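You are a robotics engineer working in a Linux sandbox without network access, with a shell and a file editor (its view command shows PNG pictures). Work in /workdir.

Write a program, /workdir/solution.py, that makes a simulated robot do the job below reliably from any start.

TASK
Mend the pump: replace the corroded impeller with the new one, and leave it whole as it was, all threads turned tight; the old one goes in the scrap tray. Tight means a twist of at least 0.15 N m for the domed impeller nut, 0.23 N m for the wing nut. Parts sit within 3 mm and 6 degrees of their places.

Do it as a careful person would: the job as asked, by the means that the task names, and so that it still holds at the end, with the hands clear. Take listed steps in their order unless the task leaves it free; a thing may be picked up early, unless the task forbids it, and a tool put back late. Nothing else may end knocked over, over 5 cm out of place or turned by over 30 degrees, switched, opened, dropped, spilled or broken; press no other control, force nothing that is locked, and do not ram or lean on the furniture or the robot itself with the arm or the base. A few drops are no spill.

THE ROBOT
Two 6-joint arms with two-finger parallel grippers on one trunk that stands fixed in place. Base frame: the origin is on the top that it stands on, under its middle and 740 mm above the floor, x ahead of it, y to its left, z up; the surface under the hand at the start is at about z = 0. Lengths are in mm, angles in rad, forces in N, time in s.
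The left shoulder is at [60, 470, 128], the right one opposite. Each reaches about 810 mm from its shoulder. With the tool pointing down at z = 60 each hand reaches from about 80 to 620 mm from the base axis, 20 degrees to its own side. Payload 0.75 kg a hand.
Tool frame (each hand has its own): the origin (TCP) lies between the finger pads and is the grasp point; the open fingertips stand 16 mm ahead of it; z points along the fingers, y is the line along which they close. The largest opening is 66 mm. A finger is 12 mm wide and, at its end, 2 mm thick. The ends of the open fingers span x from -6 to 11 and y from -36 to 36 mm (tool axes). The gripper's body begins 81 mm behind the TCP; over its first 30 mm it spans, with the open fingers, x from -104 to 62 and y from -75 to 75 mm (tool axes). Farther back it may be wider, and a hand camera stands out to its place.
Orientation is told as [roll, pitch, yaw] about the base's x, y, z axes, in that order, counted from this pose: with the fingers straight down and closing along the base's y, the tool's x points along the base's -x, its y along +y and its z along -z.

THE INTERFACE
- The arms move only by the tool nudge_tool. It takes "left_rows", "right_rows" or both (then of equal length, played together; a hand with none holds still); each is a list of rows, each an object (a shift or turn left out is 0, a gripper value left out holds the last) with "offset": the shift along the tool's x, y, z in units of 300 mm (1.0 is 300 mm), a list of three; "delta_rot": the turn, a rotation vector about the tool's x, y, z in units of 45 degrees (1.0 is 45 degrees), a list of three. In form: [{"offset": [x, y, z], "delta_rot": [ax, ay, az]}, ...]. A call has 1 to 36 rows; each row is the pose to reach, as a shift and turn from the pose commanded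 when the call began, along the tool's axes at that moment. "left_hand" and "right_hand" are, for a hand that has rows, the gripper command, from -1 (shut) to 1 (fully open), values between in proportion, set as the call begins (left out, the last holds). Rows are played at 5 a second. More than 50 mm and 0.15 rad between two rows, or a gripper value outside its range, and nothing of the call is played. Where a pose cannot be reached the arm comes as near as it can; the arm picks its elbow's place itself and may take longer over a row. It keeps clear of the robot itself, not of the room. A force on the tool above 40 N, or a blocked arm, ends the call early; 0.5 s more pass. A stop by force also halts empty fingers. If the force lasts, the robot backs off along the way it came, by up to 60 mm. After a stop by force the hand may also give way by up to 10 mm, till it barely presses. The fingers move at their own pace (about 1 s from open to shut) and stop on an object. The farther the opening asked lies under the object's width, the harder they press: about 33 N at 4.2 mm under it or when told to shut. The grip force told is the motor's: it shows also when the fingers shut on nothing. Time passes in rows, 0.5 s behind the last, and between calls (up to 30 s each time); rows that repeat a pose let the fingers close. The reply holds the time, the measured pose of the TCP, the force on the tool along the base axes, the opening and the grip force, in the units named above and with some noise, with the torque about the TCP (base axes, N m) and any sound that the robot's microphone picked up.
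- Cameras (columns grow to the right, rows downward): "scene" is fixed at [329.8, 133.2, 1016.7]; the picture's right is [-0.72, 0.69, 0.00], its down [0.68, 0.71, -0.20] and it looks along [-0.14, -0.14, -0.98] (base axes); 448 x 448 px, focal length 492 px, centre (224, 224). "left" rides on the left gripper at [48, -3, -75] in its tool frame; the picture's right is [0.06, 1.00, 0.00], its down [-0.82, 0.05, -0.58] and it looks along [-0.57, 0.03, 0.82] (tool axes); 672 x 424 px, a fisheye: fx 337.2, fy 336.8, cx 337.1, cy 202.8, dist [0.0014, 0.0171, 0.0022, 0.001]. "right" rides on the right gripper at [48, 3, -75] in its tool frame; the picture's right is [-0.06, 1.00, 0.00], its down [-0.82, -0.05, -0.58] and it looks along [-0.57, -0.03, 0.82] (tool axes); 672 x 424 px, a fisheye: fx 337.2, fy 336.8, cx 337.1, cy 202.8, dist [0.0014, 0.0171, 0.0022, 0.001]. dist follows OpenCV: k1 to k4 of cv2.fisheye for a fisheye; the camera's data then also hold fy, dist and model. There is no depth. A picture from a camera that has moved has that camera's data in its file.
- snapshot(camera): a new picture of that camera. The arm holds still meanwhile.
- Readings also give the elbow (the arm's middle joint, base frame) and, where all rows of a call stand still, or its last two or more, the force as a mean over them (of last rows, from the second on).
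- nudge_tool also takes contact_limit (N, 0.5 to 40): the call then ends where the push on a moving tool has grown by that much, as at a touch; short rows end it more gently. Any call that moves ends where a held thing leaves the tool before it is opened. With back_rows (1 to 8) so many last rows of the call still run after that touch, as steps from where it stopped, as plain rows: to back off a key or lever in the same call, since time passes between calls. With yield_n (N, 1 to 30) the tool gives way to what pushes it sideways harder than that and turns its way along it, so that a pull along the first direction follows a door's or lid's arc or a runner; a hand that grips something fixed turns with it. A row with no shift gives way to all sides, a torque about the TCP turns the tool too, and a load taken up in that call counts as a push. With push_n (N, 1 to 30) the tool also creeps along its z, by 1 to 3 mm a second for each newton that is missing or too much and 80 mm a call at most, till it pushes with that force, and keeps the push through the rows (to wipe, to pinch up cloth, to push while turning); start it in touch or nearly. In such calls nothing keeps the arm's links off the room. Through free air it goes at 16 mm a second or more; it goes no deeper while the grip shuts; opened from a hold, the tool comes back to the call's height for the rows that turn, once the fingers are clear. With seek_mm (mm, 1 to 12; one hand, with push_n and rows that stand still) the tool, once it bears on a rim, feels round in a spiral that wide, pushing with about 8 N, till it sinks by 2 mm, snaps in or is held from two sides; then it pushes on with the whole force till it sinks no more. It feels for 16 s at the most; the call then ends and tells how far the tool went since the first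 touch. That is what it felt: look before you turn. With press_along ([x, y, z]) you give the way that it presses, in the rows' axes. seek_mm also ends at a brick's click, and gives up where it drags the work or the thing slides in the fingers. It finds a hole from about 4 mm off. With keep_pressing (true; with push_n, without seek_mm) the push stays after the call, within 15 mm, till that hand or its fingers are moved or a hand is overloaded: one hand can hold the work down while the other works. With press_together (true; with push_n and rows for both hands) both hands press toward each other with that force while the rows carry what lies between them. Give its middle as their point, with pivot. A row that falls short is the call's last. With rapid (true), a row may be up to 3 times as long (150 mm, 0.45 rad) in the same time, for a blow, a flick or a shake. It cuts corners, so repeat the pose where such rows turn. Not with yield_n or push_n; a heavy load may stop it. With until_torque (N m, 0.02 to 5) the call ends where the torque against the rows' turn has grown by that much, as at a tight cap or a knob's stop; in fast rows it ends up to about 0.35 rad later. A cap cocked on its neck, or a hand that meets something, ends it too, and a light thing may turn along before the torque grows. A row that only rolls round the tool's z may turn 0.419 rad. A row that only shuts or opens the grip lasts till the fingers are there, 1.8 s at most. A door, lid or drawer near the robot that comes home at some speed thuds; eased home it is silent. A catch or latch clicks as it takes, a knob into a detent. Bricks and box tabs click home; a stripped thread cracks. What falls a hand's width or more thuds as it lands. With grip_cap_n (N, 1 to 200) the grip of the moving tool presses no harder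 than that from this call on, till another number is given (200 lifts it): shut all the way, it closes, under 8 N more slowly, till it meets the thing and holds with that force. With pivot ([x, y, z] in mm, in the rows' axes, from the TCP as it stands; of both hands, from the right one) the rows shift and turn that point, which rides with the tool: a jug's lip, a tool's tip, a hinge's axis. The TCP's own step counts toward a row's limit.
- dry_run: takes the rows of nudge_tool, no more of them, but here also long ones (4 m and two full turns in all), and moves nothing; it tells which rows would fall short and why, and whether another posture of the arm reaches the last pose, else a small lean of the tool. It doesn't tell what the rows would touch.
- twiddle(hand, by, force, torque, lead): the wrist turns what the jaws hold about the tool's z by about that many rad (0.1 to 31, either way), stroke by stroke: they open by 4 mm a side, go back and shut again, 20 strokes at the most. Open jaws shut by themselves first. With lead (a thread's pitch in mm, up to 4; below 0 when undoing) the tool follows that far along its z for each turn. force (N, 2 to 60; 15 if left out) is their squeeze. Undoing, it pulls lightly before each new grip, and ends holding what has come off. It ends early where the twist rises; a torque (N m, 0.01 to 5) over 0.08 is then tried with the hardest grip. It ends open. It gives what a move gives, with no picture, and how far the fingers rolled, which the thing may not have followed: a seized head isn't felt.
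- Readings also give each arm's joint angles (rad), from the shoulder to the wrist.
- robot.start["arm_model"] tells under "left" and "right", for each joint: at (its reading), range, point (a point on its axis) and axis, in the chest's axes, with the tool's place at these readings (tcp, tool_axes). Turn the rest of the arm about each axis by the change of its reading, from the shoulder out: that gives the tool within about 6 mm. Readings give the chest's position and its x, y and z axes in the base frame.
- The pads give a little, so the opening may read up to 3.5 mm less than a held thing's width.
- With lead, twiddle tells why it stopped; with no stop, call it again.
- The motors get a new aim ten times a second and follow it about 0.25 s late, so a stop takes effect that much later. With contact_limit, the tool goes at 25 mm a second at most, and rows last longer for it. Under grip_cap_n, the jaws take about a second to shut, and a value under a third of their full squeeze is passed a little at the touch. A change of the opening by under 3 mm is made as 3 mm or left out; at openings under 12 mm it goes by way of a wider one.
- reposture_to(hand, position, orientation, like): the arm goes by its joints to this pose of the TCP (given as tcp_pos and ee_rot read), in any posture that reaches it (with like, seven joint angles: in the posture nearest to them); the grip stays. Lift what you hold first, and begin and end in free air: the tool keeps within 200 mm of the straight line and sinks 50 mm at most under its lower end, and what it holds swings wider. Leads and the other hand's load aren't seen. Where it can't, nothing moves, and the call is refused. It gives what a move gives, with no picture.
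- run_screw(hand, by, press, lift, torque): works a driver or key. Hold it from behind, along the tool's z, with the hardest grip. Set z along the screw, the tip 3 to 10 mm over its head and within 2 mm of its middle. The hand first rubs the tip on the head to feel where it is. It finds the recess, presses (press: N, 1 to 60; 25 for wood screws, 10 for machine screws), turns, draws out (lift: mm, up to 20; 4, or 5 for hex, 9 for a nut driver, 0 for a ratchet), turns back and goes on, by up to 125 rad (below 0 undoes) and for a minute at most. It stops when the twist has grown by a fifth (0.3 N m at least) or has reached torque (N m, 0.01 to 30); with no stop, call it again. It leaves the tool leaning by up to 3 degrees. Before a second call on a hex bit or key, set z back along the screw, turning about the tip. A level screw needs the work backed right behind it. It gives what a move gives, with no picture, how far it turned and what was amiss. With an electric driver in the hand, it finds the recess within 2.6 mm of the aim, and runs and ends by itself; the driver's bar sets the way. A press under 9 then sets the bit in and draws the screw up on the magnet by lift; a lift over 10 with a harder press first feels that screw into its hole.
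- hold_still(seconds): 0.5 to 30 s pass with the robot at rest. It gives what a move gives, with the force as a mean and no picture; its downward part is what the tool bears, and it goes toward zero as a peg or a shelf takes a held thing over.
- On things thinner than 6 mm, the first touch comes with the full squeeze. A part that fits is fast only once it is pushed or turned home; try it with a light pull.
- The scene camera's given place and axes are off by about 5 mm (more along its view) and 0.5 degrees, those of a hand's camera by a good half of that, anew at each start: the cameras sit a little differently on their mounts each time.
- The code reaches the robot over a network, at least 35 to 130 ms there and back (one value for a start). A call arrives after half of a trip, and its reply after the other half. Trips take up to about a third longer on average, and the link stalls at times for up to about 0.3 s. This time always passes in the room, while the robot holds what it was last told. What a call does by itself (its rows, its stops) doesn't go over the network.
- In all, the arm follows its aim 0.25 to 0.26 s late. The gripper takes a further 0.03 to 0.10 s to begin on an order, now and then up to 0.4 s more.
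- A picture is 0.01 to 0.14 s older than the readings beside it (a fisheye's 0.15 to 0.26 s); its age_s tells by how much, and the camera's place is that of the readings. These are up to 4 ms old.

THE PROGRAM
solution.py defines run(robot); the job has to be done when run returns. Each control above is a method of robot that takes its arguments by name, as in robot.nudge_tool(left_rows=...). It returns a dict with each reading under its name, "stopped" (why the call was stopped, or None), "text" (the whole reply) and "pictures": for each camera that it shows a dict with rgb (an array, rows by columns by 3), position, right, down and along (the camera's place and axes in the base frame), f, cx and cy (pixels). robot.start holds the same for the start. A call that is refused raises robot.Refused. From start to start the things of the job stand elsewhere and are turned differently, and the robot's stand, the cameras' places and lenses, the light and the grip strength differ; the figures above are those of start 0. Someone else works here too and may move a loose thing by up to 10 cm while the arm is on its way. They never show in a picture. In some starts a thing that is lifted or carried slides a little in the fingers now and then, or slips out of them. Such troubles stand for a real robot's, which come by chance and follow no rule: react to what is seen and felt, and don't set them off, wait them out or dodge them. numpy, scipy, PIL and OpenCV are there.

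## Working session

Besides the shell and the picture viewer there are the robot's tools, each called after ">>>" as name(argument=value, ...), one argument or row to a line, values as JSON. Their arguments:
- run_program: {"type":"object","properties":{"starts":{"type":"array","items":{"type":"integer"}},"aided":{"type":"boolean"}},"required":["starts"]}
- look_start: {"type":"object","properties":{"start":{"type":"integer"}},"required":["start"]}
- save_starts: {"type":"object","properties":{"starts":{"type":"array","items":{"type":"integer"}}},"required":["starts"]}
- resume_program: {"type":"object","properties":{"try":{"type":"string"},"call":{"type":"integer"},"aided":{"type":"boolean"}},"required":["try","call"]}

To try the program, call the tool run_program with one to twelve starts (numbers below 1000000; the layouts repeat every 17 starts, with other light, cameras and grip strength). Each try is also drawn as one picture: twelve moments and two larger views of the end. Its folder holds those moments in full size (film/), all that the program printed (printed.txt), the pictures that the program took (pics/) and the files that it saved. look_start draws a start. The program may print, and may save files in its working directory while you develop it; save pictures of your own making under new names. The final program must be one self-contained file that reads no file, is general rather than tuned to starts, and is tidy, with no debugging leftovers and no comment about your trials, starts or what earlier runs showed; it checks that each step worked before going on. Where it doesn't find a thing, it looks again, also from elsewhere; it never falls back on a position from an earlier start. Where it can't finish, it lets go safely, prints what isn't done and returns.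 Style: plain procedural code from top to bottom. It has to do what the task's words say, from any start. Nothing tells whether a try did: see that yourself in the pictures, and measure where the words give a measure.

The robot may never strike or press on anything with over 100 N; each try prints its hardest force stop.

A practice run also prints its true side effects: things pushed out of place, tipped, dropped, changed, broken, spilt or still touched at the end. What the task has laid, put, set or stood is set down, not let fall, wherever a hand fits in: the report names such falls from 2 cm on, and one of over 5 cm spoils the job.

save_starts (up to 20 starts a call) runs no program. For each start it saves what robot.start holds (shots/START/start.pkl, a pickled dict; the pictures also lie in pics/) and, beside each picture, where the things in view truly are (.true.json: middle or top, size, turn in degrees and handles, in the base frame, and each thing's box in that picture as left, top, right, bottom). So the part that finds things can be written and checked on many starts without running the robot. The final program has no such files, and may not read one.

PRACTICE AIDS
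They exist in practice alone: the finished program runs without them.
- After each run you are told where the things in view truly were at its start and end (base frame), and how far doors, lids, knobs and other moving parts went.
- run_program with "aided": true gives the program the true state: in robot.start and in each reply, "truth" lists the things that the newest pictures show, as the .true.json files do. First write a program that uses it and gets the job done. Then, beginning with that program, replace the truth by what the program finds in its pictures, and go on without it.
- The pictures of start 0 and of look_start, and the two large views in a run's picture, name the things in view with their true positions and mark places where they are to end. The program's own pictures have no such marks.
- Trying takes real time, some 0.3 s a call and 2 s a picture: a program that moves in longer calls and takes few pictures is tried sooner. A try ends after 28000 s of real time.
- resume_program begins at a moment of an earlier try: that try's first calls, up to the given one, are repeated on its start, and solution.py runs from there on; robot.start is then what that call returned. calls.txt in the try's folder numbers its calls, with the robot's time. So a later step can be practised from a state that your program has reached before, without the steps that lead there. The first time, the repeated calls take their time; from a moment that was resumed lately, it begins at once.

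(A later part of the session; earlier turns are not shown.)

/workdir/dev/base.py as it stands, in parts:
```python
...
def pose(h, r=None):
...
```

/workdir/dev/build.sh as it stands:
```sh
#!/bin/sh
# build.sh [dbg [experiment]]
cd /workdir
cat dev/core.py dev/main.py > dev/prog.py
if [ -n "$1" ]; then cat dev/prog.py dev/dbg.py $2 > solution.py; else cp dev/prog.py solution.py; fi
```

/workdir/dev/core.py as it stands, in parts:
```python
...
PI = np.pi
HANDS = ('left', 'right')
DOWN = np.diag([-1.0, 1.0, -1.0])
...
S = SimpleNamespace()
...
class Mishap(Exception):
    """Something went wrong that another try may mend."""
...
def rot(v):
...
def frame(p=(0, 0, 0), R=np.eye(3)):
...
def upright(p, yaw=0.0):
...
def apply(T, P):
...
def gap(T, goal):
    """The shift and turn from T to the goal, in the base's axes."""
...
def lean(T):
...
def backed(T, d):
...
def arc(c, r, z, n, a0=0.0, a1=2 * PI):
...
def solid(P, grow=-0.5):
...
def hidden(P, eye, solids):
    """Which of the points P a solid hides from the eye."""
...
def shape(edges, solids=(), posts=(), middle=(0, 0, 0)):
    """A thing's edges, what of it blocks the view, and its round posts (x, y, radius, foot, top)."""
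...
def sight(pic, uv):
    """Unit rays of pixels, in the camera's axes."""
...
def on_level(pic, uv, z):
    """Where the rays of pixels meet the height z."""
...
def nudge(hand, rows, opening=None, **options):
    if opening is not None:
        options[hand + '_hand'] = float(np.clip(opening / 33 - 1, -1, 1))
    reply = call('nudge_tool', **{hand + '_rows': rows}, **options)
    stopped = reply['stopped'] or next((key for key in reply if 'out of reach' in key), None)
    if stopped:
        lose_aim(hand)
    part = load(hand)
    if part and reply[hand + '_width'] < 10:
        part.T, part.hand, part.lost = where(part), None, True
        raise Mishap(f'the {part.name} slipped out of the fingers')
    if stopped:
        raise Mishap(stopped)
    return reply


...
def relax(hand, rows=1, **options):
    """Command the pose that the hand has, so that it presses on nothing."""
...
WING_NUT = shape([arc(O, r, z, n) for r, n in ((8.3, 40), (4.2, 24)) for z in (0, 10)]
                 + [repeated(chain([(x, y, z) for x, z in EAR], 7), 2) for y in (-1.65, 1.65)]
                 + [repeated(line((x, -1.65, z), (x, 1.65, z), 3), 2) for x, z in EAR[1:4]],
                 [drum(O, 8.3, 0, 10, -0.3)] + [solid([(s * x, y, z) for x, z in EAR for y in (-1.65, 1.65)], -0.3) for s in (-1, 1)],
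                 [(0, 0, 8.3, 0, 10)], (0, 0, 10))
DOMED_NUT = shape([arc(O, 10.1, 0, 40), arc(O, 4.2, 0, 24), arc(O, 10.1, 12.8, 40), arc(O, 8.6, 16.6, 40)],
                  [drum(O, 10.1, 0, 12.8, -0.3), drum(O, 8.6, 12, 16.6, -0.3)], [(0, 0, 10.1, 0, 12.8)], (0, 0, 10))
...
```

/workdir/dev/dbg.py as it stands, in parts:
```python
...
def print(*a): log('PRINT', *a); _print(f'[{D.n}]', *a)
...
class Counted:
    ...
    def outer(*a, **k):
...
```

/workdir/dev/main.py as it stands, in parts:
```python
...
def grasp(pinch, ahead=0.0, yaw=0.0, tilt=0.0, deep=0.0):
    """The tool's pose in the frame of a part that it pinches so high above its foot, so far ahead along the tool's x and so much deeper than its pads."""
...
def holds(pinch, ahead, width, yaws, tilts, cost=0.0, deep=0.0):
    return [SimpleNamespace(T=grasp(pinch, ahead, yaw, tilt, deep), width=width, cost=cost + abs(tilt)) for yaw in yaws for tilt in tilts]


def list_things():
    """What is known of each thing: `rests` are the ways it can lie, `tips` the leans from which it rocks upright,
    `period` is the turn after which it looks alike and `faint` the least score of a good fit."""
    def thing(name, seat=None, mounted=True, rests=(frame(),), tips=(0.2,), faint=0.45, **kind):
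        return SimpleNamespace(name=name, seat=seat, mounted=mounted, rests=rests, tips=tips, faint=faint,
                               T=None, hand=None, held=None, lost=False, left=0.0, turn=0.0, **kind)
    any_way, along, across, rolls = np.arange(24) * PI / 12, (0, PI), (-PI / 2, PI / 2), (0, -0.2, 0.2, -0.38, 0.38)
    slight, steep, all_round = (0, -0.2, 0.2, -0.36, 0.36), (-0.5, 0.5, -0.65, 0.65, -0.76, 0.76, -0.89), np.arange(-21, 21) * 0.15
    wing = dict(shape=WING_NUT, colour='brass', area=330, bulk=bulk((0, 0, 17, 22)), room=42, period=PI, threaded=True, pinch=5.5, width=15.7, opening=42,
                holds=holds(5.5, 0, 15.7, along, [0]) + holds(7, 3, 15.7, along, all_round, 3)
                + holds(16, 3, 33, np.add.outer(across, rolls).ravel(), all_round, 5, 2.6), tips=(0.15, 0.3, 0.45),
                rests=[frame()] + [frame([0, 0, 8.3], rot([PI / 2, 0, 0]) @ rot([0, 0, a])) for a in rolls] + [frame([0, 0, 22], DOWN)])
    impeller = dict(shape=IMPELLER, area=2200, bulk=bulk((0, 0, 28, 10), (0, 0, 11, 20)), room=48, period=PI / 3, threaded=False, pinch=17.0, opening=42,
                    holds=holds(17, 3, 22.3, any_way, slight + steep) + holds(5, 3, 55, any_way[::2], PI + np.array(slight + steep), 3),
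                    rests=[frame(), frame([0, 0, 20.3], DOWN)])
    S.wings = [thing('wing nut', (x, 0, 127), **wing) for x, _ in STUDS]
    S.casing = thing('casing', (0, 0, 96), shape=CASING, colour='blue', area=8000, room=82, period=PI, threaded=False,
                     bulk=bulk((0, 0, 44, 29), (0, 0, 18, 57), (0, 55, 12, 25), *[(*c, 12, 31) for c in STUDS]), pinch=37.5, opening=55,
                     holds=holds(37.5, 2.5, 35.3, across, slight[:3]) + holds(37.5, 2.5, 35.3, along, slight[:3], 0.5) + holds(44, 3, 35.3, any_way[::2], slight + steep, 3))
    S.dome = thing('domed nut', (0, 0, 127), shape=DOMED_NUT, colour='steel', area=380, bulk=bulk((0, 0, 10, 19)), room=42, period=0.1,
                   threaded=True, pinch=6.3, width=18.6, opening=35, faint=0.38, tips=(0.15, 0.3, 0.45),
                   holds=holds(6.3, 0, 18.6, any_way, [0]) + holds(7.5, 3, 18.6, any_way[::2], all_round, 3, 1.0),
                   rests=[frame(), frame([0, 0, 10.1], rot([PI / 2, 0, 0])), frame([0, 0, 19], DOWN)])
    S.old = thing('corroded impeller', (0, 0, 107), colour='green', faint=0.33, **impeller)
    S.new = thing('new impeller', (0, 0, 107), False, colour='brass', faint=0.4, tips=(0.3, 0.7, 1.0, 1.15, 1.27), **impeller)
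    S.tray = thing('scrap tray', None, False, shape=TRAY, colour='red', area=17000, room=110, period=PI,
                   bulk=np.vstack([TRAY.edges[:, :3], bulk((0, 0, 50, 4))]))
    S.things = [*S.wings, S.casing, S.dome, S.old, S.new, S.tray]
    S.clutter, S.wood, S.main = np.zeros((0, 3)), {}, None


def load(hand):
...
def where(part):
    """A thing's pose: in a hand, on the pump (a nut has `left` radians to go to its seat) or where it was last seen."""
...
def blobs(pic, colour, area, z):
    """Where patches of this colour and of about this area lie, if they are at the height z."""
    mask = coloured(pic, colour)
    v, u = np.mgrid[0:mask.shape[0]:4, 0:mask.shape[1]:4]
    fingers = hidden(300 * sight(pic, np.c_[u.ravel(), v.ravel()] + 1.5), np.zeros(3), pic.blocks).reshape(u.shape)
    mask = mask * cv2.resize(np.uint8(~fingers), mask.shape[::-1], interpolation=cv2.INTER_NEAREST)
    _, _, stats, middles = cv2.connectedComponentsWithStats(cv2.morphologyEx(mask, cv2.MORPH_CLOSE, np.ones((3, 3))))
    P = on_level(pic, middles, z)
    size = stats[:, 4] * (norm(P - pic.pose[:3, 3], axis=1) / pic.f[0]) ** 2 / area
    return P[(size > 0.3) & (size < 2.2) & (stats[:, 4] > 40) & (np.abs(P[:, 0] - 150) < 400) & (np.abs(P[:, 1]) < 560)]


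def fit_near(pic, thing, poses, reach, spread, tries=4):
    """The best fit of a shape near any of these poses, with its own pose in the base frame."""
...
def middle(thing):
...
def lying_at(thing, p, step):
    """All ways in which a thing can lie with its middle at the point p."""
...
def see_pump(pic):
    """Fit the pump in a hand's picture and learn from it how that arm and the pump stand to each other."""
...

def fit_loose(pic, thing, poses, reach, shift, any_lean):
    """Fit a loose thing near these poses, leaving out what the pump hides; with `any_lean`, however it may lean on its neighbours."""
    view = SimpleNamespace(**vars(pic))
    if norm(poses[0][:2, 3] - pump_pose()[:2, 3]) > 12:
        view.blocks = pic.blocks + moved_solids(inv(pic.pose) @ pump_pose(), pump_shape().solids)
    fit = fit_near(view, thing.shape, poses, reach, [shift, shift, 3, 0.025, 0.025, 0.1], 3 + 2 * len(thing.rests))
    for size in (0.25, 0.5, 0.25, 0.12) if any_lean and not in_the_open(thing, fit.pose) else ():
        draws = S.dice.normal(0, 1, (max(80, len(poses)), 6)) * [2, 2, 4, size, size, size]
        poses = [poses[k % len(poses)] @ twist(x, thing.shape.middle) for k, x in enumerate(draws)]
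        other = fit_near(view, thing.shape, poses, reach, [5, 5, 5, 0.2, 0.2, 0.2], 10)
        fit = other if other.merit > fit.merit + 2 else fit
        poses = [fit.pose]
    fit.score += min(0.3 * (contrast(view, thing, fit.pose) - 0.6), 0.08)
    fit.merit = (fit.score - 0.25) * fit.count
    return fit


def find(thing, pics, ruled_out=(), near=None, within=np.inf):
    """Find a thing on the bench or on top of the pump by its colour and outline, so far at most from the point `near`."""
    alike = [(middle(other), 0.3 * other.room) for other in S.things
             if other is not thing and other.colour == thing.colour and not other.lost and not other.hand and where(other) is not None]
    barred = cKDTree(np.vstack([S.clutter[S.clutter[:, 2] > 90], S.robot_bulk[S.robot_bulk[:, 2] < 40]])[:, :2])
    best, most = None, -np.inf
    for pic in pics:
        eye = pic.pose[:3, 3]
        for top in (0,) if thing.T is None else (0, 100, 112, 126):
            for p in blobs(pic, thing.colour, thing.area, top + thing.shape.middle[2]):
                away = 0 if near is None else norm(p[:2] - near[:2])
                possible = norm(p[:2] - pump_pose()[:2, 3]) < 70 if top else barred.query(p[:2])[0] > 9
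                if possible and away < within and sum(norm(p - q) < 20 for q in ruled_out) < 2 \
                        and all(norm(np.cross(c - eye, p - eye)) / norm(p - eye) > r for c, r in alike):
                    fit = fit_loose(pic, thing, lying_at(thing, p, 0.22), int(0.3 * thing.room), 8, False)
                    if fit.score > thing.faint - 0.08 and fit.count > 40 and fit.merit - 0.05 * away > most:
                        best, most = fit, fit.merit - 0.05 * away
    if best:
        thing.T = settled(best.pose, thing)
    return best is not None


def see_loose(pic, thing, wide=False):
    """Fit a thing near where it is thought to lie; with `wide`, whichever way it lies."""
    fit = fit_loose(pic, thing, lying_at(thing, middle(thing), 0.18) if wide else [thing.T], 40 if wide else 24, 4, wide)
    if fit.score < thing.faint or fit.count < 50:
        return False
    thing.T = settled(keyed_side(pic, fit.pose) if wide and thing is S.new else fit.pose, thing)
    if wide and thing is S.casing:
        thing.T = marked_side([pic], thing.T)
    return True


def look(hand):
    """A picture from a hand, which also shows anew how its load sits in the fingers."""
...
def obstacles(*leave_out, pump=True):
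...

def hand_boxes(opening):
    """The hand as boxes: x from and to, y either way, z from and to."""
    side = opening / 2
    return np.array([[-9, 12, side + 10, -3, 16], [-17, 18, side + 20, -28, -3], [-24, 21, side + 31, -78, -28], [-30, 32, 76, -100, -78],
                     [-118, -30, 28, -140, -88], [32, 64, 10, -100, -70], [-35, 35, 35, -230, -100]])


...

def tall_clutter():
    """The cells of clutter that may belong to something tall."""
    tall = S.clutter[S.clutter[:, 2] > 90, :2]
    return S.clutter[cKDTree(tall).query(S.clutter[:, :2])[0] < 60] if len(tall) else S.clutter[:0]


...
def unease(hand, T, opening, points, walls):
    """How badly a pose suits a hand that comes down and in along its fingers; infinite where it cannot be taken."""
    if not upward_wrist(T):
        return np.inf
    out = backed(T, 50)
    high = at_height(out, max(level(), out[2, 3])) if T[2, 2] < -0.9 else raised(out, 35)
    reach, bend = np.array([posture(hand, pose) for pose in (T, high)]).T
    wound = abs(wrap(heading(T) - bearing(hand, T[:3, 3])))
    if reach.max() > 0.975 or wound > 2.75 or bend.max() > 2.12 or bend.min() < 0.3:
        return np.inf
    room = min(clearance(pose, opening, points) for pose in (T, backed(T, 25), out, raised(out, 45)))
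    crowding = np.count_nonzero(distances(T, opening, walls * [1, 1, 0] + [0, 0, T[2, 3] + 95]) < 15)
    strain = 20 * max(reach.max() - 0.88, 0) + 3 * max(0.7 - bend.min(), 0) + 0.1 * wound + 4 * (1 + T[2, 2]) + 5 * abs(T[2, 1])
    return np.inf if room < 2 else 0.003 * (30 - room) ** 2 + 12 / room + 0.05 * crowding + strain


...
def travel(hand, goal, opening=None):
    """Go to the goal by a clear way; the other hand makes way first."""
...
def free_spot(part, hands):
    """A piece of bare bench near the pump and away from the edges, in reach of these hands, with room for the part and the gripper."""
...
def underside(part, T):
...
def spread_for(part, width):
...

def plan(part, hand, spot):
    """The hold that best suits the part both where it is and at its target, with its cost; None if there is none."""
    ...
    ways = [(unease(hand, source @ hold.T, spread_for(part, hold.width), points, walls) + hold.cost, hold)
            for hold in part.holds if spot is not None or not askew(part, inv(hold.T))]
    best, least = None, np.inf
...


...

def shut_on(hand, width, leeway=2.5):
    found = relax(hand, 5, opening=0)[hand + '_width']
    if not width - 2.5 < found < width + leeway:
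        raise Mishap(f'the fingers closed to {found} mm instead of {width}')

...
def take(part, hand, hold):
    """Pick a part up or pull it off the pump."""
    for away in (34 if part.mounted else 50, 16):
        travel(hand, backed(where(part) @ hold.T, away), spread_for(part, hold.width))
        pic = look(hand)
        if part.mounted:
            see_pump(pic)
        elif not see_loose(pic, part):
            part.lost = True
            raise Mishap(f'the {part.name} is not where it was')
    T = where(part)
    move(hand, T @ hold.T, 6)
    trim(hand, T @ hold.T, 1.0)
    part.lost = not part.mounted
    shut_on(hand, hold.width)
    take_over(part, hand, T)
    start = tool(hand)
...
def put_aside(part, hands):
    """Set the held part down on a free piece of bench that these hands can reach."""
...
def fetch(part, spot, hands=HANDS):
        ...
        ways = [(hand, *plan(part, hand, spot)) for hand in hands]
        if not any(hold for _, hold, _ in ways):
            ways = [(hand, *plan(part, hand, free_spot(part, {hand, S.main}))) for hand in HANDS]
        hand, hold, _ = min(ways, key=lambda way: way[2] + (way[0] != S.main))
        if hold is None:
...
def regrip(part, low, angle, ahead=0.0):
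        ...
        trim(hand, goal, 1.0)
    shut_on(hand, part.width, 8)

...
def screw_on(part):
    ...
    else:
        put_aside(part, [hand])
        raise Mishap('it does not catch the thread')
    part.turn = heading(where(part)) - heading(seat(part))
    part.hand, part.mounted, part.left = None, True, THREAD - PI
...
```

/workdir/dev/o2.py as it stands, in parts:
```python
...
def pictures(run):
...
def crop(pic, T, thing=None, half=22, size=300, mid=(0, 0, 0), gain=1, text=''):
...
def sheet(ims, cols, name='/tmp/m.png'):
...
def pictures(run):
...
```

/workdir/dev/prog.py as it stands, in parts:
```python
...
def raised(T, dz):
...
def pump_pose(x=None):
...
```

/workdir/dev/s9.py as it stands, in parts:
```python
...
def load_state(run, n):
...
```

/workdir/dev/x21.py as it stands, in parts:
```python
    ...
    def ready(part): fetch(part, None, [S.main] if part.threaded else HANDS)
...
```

```bash
cd /workdir/dev; python - <<'E'
def sub(s, a, b):
    assert s.count(a) == 1, (s.count(a), a)
    return s.replace(a, b)
c = open('core.py').read()
c = sub(c, "arc(O, 10.1, 0, 40), arc(O, 4.2, 0, 24), arc(O, 10.1, 12.8, 40), arc(O, 8.6, 16.6, 40)]", "arc(O, 10.0, 0, 40), arc(O, 4.2, 0, 44), arc(O, 10.1, 12.8, 40), arc(O, 8.6, 16.6, 40), arc(O, 8, 19, 4)]")
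open('core.py', 'w').write(c)
E
./build.sh; python s13.py
```

```text
329 up 0.62 120   44 | 0.27 128    3 | 0.29 127    5 | 0.25 90   -0 axis 55
376 up 0.55 121   36 | 0.25 125   -0 | 0.32 123    8 | 0.27 91    2 axis 96
378 up 0.58 116   38 | 0.26 132    1 | 0.29 126    5 | 0.20 90   -4 axis -39
387 down 0.63 112   43 | 0.79 143   77 | 0.50 144   36 | 0.62 110   41 axis -70
389 down 0.53 120   34 | 0.49 121   29 | 0.39 123   18 | 0.28 91    3 axis -161
391 down 0.34 120   11 | 0.60 120   42 | 0.33 124   10 | 0.21 91   -4 axis -79
393 down 0.42 114   19 | 0.62 126   47 | 0.27 127    3 | 0.23 94   -2 axis -70
407 down 0.39 112   16 | 0.64 134   53 | 0.28 141    4 | 0.19 105   -6 axis -49
409 down 0.44 110   21 | 0.58 144   48 | 0.56 123   38 | 0.45 89   17 axis -7
411 down 0.38 107   14 | 0.48 144   33 | 0.57 123   40 | 0.36 90   10 axis -8
427 147 0.36 120   13 | 0.35 120   12 | 0.50 142   35 | 0.41 103   16 axis 149
429 147 0.35 109   11 | 0.37 143   17 | 0.55 110   33 | 0.35 140   15 axis 148
431 147 0.30 108    5 | 0.30 142    6 | 0.50 108   27 | 0.34 138   12 axis 149
449 up 0.48 102   24 | 0.29 102    4 | 0.34 126   11 | 0.26 91    1 axis -141
451 up 0.50 120   29 | 0.25 120   -0 | 0.44 124   23 | 0.28 91    3 axis 148
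518 down 0.56 105   33 | 0.61 106   38 | 0.48 129   30 | 0.42 93   16 axis -80
520 down 0.37 103   12 | 0.64 103   41 | 0.37 123   15 | 0.26 91    1 axis 178
522 down 0.37 109   14 | 0.58 145   48 | 0.39 112   15 | 0.34 137   12 axis -70
566 -31 0.38 120   16 | 0.37 120   15 | 0.44 140   26 | 0.36 100   11 axis 148
568 -31 0.40 108   17 | 0.36 143   16 | 0.60 110   38 | 0.40 140   21 axis 148
589 up 0.48 102   24 | 0.25 103    0 | 0.24 134   -2 | 0.17 99   -8 axis -141
367 45 0.41 63   10 | 0.30 88    4 | 0.59 125   43 | 0.38 90   11 axis -60
371 45 0.45 122   25 | 0.44 127   24 | 0.52 148   40 | 0.50 109   27 axis 44
373 45 0.39 120   17 | 0.31 120    7 | 0.38 140   19 | 0.39 99   13 axis 45
375 45 0.35 113   11 | 0.39 137   19 | 0.45 145   29 | 0.36 109   12 axis 45
377 45 0.22 110   -3 | 0.32 137    9 | 0.45 144   29 | 0.27 108    2 axis 44
389 45 0.29 120    5 | 0.28 125    4 | 0.43 101   19 | 0.29 139    5 axis 45
391 45 0.33 113    9 | 0.39 137   19 | 0.47 146   33 | 0.34 109   10 axis 44
408 36 0.34 111   10 | 0.33 135   10 | 0.48 144   33 | 0.38 108   15 axis 34
410 36 0.30 101    5 | 0.36 102   12 | 0.49 126   30 | 0.38 91   12 axis 35
412 36 0.33 102    8 | 0.36 104   12 | 0.41 134   21 | 0.44 96   18 axis 34
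431 60 0.30 100    5 | 0.35 101   10 | 0.36 128   14 | 0.30 93    5 axis 64
433 60 0.28 101    3 | 0.39 101   14 | 0.41 125   21 | 0.35 92    9 axis 55
435 60 0.22 101   -3 | 0.28 101    3 | 0.34 136   12 | 0.34 96    9 axis 56
449 60 0.35 114   11 | 0.39 136   18 | 0.44 147   28 | 0.32 109    8 axis 55
453 60 0.33 100    8 | 0.42 85   15 | 0.46 113   24 | 0.41 86   14 axis -28
```

```bash
cd /workdir/dev; python - <<'E'
def sub(s, a, b):
    assert s.count(a) == 1, (s.count(a), a)
    return s.replace(a, b)
c = open('core.py').read()
c = sub(c, "if part and reply[hand + '_width'] < 10:", "if part and reply[hand + '_width'] < 6:")
open('core.py', 'w').write(c)
m = open('main.py').read()
m = sub(m, """                + holds(16, 3, 33, np.add.outer(across, rolls).ravel(), all_round, 5, 2.6), tips=(0.15, 0.3, 0.45),
                rests=[frame()] + [frame([0, 0, 8.3], rot([PI / 2, 0, 0]) @ rot([0, 0, a])) for a in rolls] + [frame([0, 0, 22], DOWN)])""",
"""                + holds(16, 3, 33, np.add.outer(across, rolls).ravel(), all_round, 5, 2.6) + holds(15, 3, 33, across, all_round, 7, -1),
                rests=[frame(R=rot([a, 0, 0]) @ rot([0, 0, b])) for a, b in [(0, 0)] + [(PI / 2, b) for b in rolls] + [(2.1, 0), (PI, 0)]], tips=(0.15, 0.3, 0.45))""")
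m = sub(m, "rests=[frame(), frame([0, 0, 20.3], DOWN)]", "rests=[frame(), frame(R=DOWN)]")
m = sub(m, "rests=[frame(), frame([0, 0, 10.1], rot([PI / 2, 0, 0])), frame([0, 0, 19], DOWN)]", "rests=[frame(R=rot([a, 0, 0])) for a in (0, PI / 2, PI)]")
m = sub(m, "width=width, cost=cost + abs(tilt)) for", "width=width, leeway=2.5, cost=cost + abs(tilt)) for")
m = sub(m, """    fingers = hidden(300 * sight(pic, np.c_[u.ravel(), v.ravel()] + 1.5), np.zeros(3), pic.blocks).reshape(u.shape)
    mask = mask * cv2.resize(np.uint8(~fingers), mask.shape[::-1], interpolation=cv2.INTER_NEAREST)
""", """    ground = apply(inv(pic.pose), on_level(pic, np.c_[u.ravel(), v.ravel()] + 1.5, 0))
    mask = mask * cv2.resize(np.uint8(~hidden(ground, np.zeros(3), pic.blocks).reshape(u.shape)), mask.shape[::-1], interpolation=cv2.INTER_NEAREST)
""")
m = sub(m, "def fit_loose(", '''def without_others(pic, thing):
    """The picture with the other known things of this colour blocked out."""
    view = SimpleNamespace(**vars(pic))
    for other in S.things:
        if other is not thing and other.colour == thing.colour and not other.lost and not other.hand and where(other) is not None:
            fit = fit_near(pic, other.shape, [where(other)], 15, [4, 4, 3, 0.02, 0.02, 0.1], 1)
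            T, margin = (fit.T, 1.0) if fit.score > other.faint and fit.count > 90 else (inv(pic.pose) @ where(other), 4.0)
            view.blocks = view.blocks + [solid(apply(T, other.shape.edges[::3, :3]), margin)]
    return view


def fit_loose(''')
m = sub(m, m[m.index("    alike = [(middle(other)"):m.index("    barred = cKDTree")], "")
m = sub(m, """        eye = pic.pose[:3, 3]
        for top in""", """        pic = without_others(pic, thing)
        for top in""")
m = sub(m, """ for q in ruled_out) < 2 \\
                        and all(norm(np.cross(c - eye, p - eye)) / norm(p - eye) > r for c, r in alike):""", " for q in ruled_out) < 2:")
m = sub(m, """    fit = fit_loose(pic, thing, lying_at(thing, middle(thing), 0.18) if wide else [thing.T], 40 if wide else 24, 4, wide)
""", """    pic = without_others(pic, thing)
    fit = fit_loose(pic, thing, [thing.T], 24, 4, False)
    if wide:
        other = fit_loose(pic, thing, lying_at(thing, middle(thing), 0.18), 40, 4, True)
        fit = other if other.merit > fit.merit + 5 or fit.score < thing.faint else fit
""")
m = sub(m, "def plan(part, hand, spot):", '''def rough_holds(part, T):
    """Holds that take a nut by its middle however it lies, only to get it into the open."""
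    out = []
    for yaw in np.arange(24) * PI / 12:
        P = apply(upright([0, 0, 0], -yaw) @ T, part.shape.edges[:, :3])
        centre = upright([0, 0, 0], yaw) @ frame([P[:, 0].mean(), (P[:, 1].min() + P[:, 1].max()) / 2, P[:, 2].min()])
        out += [SimpleNamespace(T=inv(T) @ centre @ grasp(7.5, 3, 0, tilt), width=np.ptp(P[:, 1]), leeway=30, cost=10 + S.dice.random())
                for tilt in np.arange(-5, 7) * 0.15]
    return out


def plan(part, hand, spot, rough=False):''')
m = sub(m, "for hold in part.holds if spot is not None", "for hold in (rough_holds(part, source) if rough else part.holds) if spot is not None")
m = sub(m, """def shut_on(hand, width, leeway=2.5):
    found = relax(hand, 5, opening=0)[hand + '_width']
    if not width - 2.5 < found < width + leeway:""", """def shut_on(hand, width, under=2.5, over=2.5):
    found = relax(hand, 5, opening=0)[hand + '_width']
    if not max(width - under, 6) < found < width + over:""")
m = sub(m, "shut_on(hand, part.width, 8)", "shut_on(hand, part.width, over=8)")
m = sub(m, "    shut_on(hand, hold.width)\n", "    shut_on(hand, hold.width, hold.leeway)\n")
m = sub(m, """    for away in (34 if part.mounted else 50, 16):
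        travel(hand, backed(where(part) @ hold.T, away), spread_for(part, hold.width))
        pic = look(hand)
        if part.mounted:
            see_pump(pic)
        elif not see_loose(pic, part):
            part.lost = True
            raise Mishap(f'the {part.name} is not where it was')
    T = where(part)
""", """    for away in (34 if part.mounted else 50, 16):
        T = where(part)
        travel(hand, backed(T @ hold.T, away), spread_for(part, hold.width))
        pic = look(hand)
        if part.mounted:
            see_pump(pic)
        elif not see_loose(pic, part, wide=part.threaded and away > 16):
            part.lost = True
            raise Mishap(f'the {part.name} is not where it was')
        if norm(gap(T, where(part))[3:]) > 0.5:
            raise Mishap(f'the {part.name} lies otherwise than it seemed')
    T = where(part)
""")
m = sub(m, """        if not any(hold for _, hold, _ in ways):
            ways = [(hand, *plan(part, hand, free_spot(part, {hand, S.main}))) for hand in HANDS]
""", """        for rough in (False, True)[:1 + part.threaded]:
            if not any(hold for _, hold, _ in ways):
                ways = [(hand, *plan(part, hand, free_spot(part, {hand, S.main}), rough)) for hand in HANDS]
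""")
m = sub(m, """        put_aside(part, [hand])
        raise Mishap('it does not catch""", """        put_aside(part, [hand])
        part.lost = True
        raise Mishap('it does not catch""")
open('main.py', 'w').write(m)
E
./build.sh; cat > s14.py <<'E'
from s9 import *
pics = pictures('030_start0'); load_state('030_start0', 340); ims = []
w = S.wings[0]; w.lost = True; w.T = upright([159, -67, 158]); near = middle(w)
for n in (344, 346, 350, 352, 354, 358, 360, 362, 372):
    t0 = time.time(); ok = find(w, [ready(pics[n])], (), near, 200); print(n, ok, middle(w), np.degrees(lean(w.T)), time.time() - t0)
    if ok: ims.append(crop(pics[n], inv(pics[n].pose) @ w.T, WING_NUT, 24, 250, (0, 0, 10), 1.3)); T = w.T
w.T = T
for n in (356, 622):
    t0 = time.time(); ok = see_loose(ready(pics[n]), w, True); print(n, ok, middle(w), np.degrees(lean(w.T)), time.time() - t0)
    ims.append(crop(pics[n], inv(pics[n].pose) @ w.T, WING_NUT, 24, 250, (0, 0, 10), 1.3))
w.lost = False
for rough in (False, True):
    t0 = time.time(); print(plan(w, 'right', free_spot(w, ['right']), rough), time.time() - t0)
load_state('030_start0', 470); w = S.wings[1]; w.lost = True; w.T = upright([165, -162, 160]); near = middle(w)
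for n in (484, 492, 496):
    t0 = time.time(); ok = find(w, [ready(pics[n])], (), near, 200); print(n, ok, middle(w), np.degrees(lean(w.T)), time.time() - t0)
    ims.append(crop(pics[n], inv(pics[n].pose) @ w.T, WING_NUT, 24, 250, (0, 0, 10), 1.3))
    ok = see_loose(ready(pics[n + 2]), w, True); print(n + 2, ok, middle(w), np.degrees(lean(w.T)), time.time() - t0)
    ims.append(crop(pics[n + 2], inv(pics[n + 2].pose) @ w.T, WING_NUT, 24, 250, (0, 0, 10), 1.3))
ok = see_loose(ready(pics[488]), w, True); print(488, ok, middle(w), np.degrees(lean(w.T))); ims.append(crop(pics[488], inv(pics[488].pose) @ w.T, WING_NUT, 24, 250, (0, 0, 10), 1.3))
w.lost = False; print(plan(w, 'right', free_spot(w, ['right'])))
sheet(ims, 6)
E
python s14.py
```

```text
344 True [ 239.95 -129.24    7.58] 90.0003466714479 4.104769468307495
346 False [ 239.95 -129.24    7.58] 90.0003466714479 0.5599269866943359
350 True [ 238.66 -129.06   12.18] 89.99998175101354 6.6283111572265625
352 True [ 239.2  -126.53   10.25] 89.99999180816414 4.399191617965698
354 False [ 239.2  -126.53   10.25] 89.99999180816414 0.5840744972229004
358 True [ 238.82 -130.4    10.05] 90.00000087242086 2.589430093765259
360 True [ 240.19 -131.47    9.24] 90.0000026907887 2.745966672897339
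362 False [ 240.19 -131.47    9.24] 90.0000026907887 0.5740563869476318
372 True [ 241.91 -117.67   10.06] 89.9999970360347 2.0043561458587646
356 True [ 238.82 -128.93    7.28] 95.76840637817055 7.3045759201049805
622 True [ 239.27 -129.12    8.38] 90.01075451393783 7.010005235671997
(None, inf) 0.37021422386169434
(None, inf) 0.6495864391326904
484 True [ 228.08 -214.55    8.06] 120.3211461938961 2.286904811859131
486 True [ 226.48 -214.73    6.73] 120.3211586787758 4.843648910522461
492 True [ 226.91 -215.92    3.58] 120.32113712247771 1.7217175960540771
494 True [ 226.2  -214.61    5.88] 120.3211383207636 3.9121334552764893
496 True [ 227.49 -214.89    3.39] 120.32113775813741 2.9556143283843994
498 True [ 227.4  -213.1     4.76] 120.32122985652653 4.837177276611328
488 True [ 225.44 -213.38    7.29] 120.32113142880765
(namespace(T=array([[-0.  ,  1.  ,  0.  , -0.  ],
       [ 0.07,  0.  , -1.  , 14.25],
       [-1.  ,  0.  , -0.07, 19.02],
       [ 0.  ,  0.  ,  0.  ,  1.  ]]), width=33, leeway=2.5, cost=np.float64(8.5)), np.float64(20.346853657686566))
```

View /tmp/m.png

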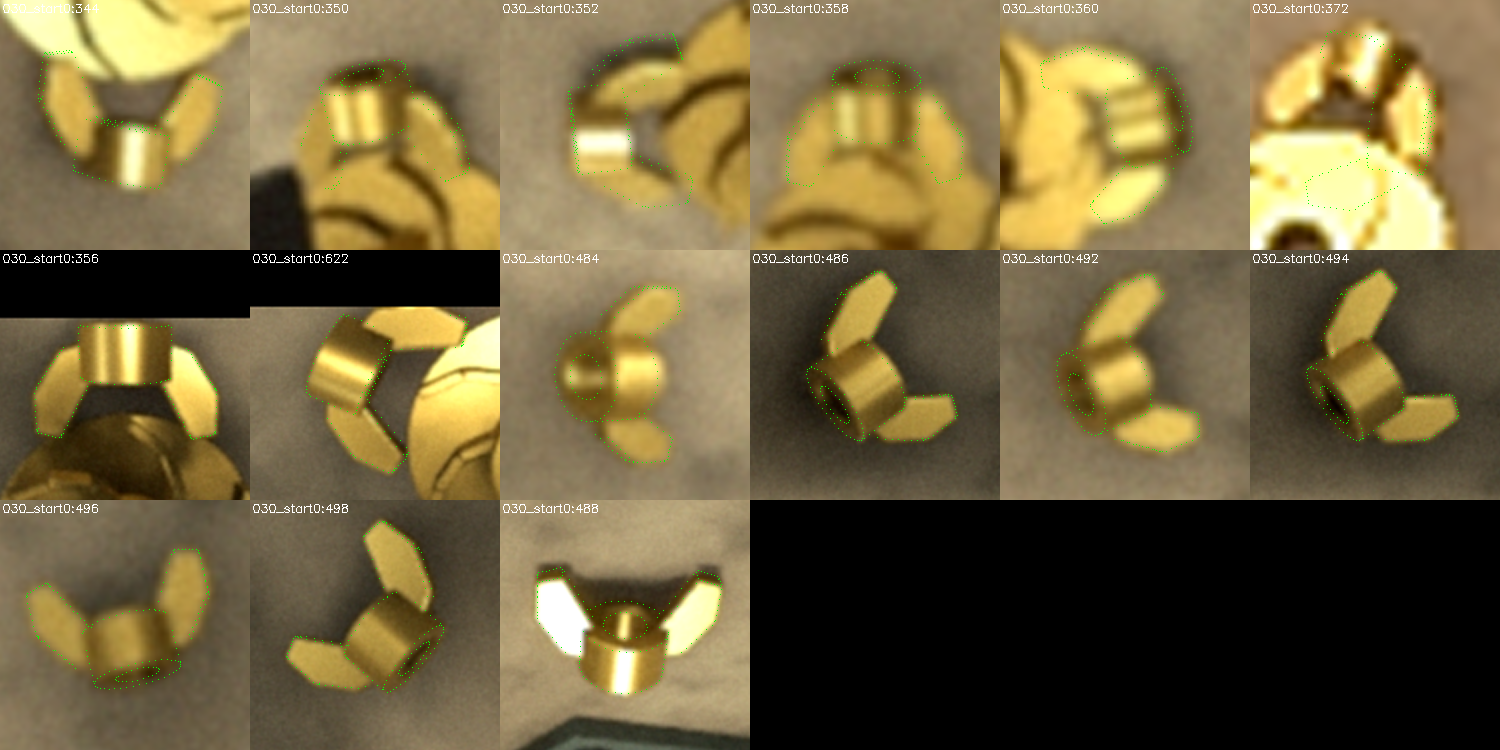

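```bash
cd /workdir/dev; python - <<'E'
def sub(s, a, b):
    assert s.count(a) == 1, (s.count(a), a)
    return s.replace(a, b)
m = open('main.py').read()
m = sub(m, m[m.index('def hand_boxes('):m.index('def tall_clutter(')], '''def hand_boxes(opening, between):
    """The hand as boxes (x, y either way and z, each from and to); the fingers leave a gap of `between`."""
    side, inner = opening / 2, max(between / 2, 0)
    return np.array([[-4.5, 10.3, inner, side + 6, 8, 16.3], [-8.5, 12.5, inner, side + 10.5, -3, 8], [-17, 18, inner, side + 20, -28, -3],
                     [-24, 21, 0, side + 31, -78, -28], [-30, 32, 0, 76, -100, -78],
                     [-118, -30, 0, 28, -140, -88], [32, 64, 0, 10, -100, -70], [-35, 35, 0, 35, -230, -100]])


def distances(T, opening, points, between=0.0):
    """How far the nearer points are from the hand at the pose T."""
    x0, x1, y0, y1, z0, z1 = hand_boxes(opening, between).T[..., None]
    x, y, z = apply(inv(T), points[norm(points[:, :2] - T[:2, 3], axis=1) < 220]).T
    return np.sqrt((x - np.clip(x, x0, x1)) ** 2 + (abs(y) - np.clip(abs(y), y0, y1)) ** 2 + (z - np.clip(z, z0, z1)) ** 2).min(0)


def clearance(T, opening, points, between=0.0):
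    """The room round the hand at the pose T, with the bench counted in, which the fingertips may all but touch."""
    x0, x1, _, y1, _, z1 = np.vstack([hand_boxes(opening, 0)[3:], [-1.3, 8.5, 0, opening / 2, 0, 16.3]]).T
    lowest = T[2, 3] + np.minimum(x0 * T[2, 0], x1 * T[2, 0]) - y1 * abs(T[2, 1]) + z1 * T[2, 2]
    return min(distances(T, opening, points, between).min(initial=30), lowest[:-1].min(), 30 * (lowest[-1] > 0.5))


''')
m = sub(m, "    room = min(clearance(pose, opening, points) for pose in (T, backed(T, 25), out, raised(out, 45)))\n",
 "    room = min(clearance(pose, opening, points, opening - 26) for pose in (T, backed(T, 12), backed(T, 25), out, raised(out, 45)))\n")
open('main.py', 'w').write(m)
E
./build.sh; python s14.py | tail -22 | grep -v "^[0-9]"; cat > s15.py <<'E'
from s9 import *
seed = int(sys.argv[1]); rng = np.random.default_rng(seed)
for k in map(int, sys.argv[2:]):
    st = pickle.load(open(f'/tmp/parked{k}.pkl', 'rb')); list_things(); fresh = [vars(t) for t in S.things]; vars(S).update(st)
    for t, f in zip(S.things, fresh): vars(t).update({k: v for k, v in f.items() if k not in ('T', 'hand', 'held', 'lost', 'left', 'mounted', 'turn')})
    for i in range(14):
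        part = (S.dome, S.wings[0])[i % 2]; keep = part.T
        while True:
            r, a = rng.uniform(55, 140), rng.uniform(0, 2 * PI); local = np.array([r * np.cos(a), r * np.sin(a), 0])
            on = abs(local[0]) < 62 and abs(local[1]) < 57; p = apply(pump_pose(), local) + [0, 0, 6 * on]
            rest = part.rests[rng.choice([0, 1, 1, 1, 2] if part is S.dome else [0, 1, 2, 4, 6, 6])]
            T = upright(p, rng.uniform(0, 2 * PI)) @ rest; T[:3, 3] -= [*(apply(T, part.shape.middle) - p)[:2], underside(part, T) - p[2]]
            O_ = obstacles(part); O_ = O_[O_[:, 2] > p[2] + 1]
            if cKDTree(O_).query(apply(T, part.shape.edges[:, :3]))[0].min() > 5 and cKDTree(O_[O_[:, 2] < 40, :2]).query(p[:2])[0] > 11: break
        part.T = T; t0 = time.time(); how = 'NONE'
        for name, rough in (('plain', False), ('rough', True)):
            ways = [plan(part, hand, free_spot(part, {hand, S.main}), rough) for hand in HANDS]
            if any(w[0] for w in ways): how = f'{name} {min(w[1] for w in ways):.0f}'; break
        print(k, part.name, f'local {local[:2].round()} world {p.round()} lean {np.degrees(lean(T)):.0f}', how, f'{time.time() - t0:.0f}s', flush=True)
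        part.T = keep
E
(python s15.py 1 0 2 16 > /tmp/a.txt 2>&1 &  python s15.py 2 1 6 14 > /tmp/b.txt 2>&1; wait); cat /tmp/a.txt /tmp/b.txt | grep -c plain;  cat /tmp/a.txt /tmp/b.txt | grep -v plain
```

```text
(None, inf) 0.2860107421875
(namespace(T=array([[-0.01,  0.98, -0.2 ,  2.47],
       [ 0.  , -0.2 , -0.98, 12.46],
       [-1.  , -0.01,  0.  , 13.48],
       [ 0.  ,  0.  ,  0.  ,  1.  ]]), width=np.float64(33.571257692887286), leeway=30, cost=10.15093640966529), np.float64(44.001826688709706)) 0.9774079322814941
(namespace(T=array([[-0.  ,  1.  ,  0.  , -0.  ],
       [ 0.07,  0.  , -1.  , 14.25],
       [-1.  ,  0.  , -0.07, 19.02],
       [ 0.  ,  0.  ,  0.  ,  1.  ]]), width=33, leeway=2.5, cost=np.float64(8.5)), np.float64(20.346853657686566))
60
0 wing nut local [-6. 72.] world [ 64. -77.   0.] lean 0 NONE 2s
0 domed nut local [ -7. 105.] world [ 31. -79.   0.] lean 90 rough 40 2s
0 wing nut local [104.  16.] world [119.  33.   0.] lean 120 rough 44 6s
2 domed nut local [-35.  79.] world [ 65. -52.   0.] lean 180 NONE 2s
2 wing nut local [-14. -86.] world [232. -35.   0.] lean 90 rough 39 4s
2 wing nut local [-25.  86.] world [ 59. -41.   0.] lean 0 NONE 2s
2 wing nut local [-80.  74.] world [ 69. -97.   0.] lean 120 rough 42 3s
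16 domed nut local [-18.  75.] world [ 12. -85.   0.] lean 90 NONE 1s
16 wing nut local [ 61. -14.] world [102.  -7.   6.] lean 120 NONE 2s
1 wing nut local [-62.  28.] world [185. 134.   6.] lean 90 NONE 1s
1 domed nut local [ 66. -92.] world [68.  4.  0.] lean 90 NONE 2s
1 wing nut local [-95.  83.] world [240. 168.   0.] lean 90 rough 40 2s
1 domed nut local [  10. -105.] world [54. 59.  0.] lean 90 NONE 1s
1 domed nut local [60. 23.] world [182.  12.   6.] lean 0 NONE 2s
6 domed nut local [127.  50.] world [210. -53.   0.] lean 90 rough 41 3s
6 wing nut local [-46. -82.] world [ 80. 121.   0.] lean 120 NONE 2s
6 wing nut local [-120.  -36.] world [126. 194.   0.] lean 90 NONE 1s
6 wing nut local [98. 59.] world [220. -24.   0.] lean 120 rough 48 5s
6 domed nut local [-15. 137.] world [298.  88.   0.] lean 90 rough 48 2s
6 wing nut local [ -11. -132.] world [29. 86.  0.] lean 120 NONE 2s
6 wing nut local [  5. 131.] world [292.  68.   0.] lean 90 rough 45 2s
6 wing nut local [-92. -81.] world [ 81. 167.   0.] lean 90 rough 39 2s
14 domed nut local [106.  -7.] world [ 151. -139.    0.] lean 0 rough 20 2s
14 wing nut local [-12. -87.] world [ 69. -22.   0.] lean 120 NONE 2s
```

```bash
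cd /workdir; ls dev; wc -l dev/core.py dev/main.py solution.py
```

```text
ba.py
ba1.py
ba2.py
ba3.py
ba4.py
ba5.py
base.py
build.sh
core.py
core_025.py
core_026.py
core_029.py
core_ctx3.py
dbg.py
dbg_ctx3.py
e1.py
e2.py
e3.py
e4.py
fing.py
fing2.py
fit1.py
fit2.py
fit3.py
lg.sh
main.py
main_025.py
main_026.py
main_029.py
mont.py
o2.py
off.py
prog.py
s1.py
s10.py
s11.py
s12.py
s13.py
s14.py
s15.py
s2.py
s3.py
s4.py
s5.py
s6.py
s7.py
s8.py
s9.py
startpics.pkl
vf.py
vg.py
vis.py
x1.py
x10.py
x11.py
x12.py
x13.py
x14.py
x15.py
x2.py
x20.py
x21.py
x3.py
x4.py
x5.py
x6.py
x7.py
x8.py
x9.py
xdrop.py
xlib.py
   659 dev/core.py
  1081 dev/main.py
  1740 solution.py
  3480 total
```

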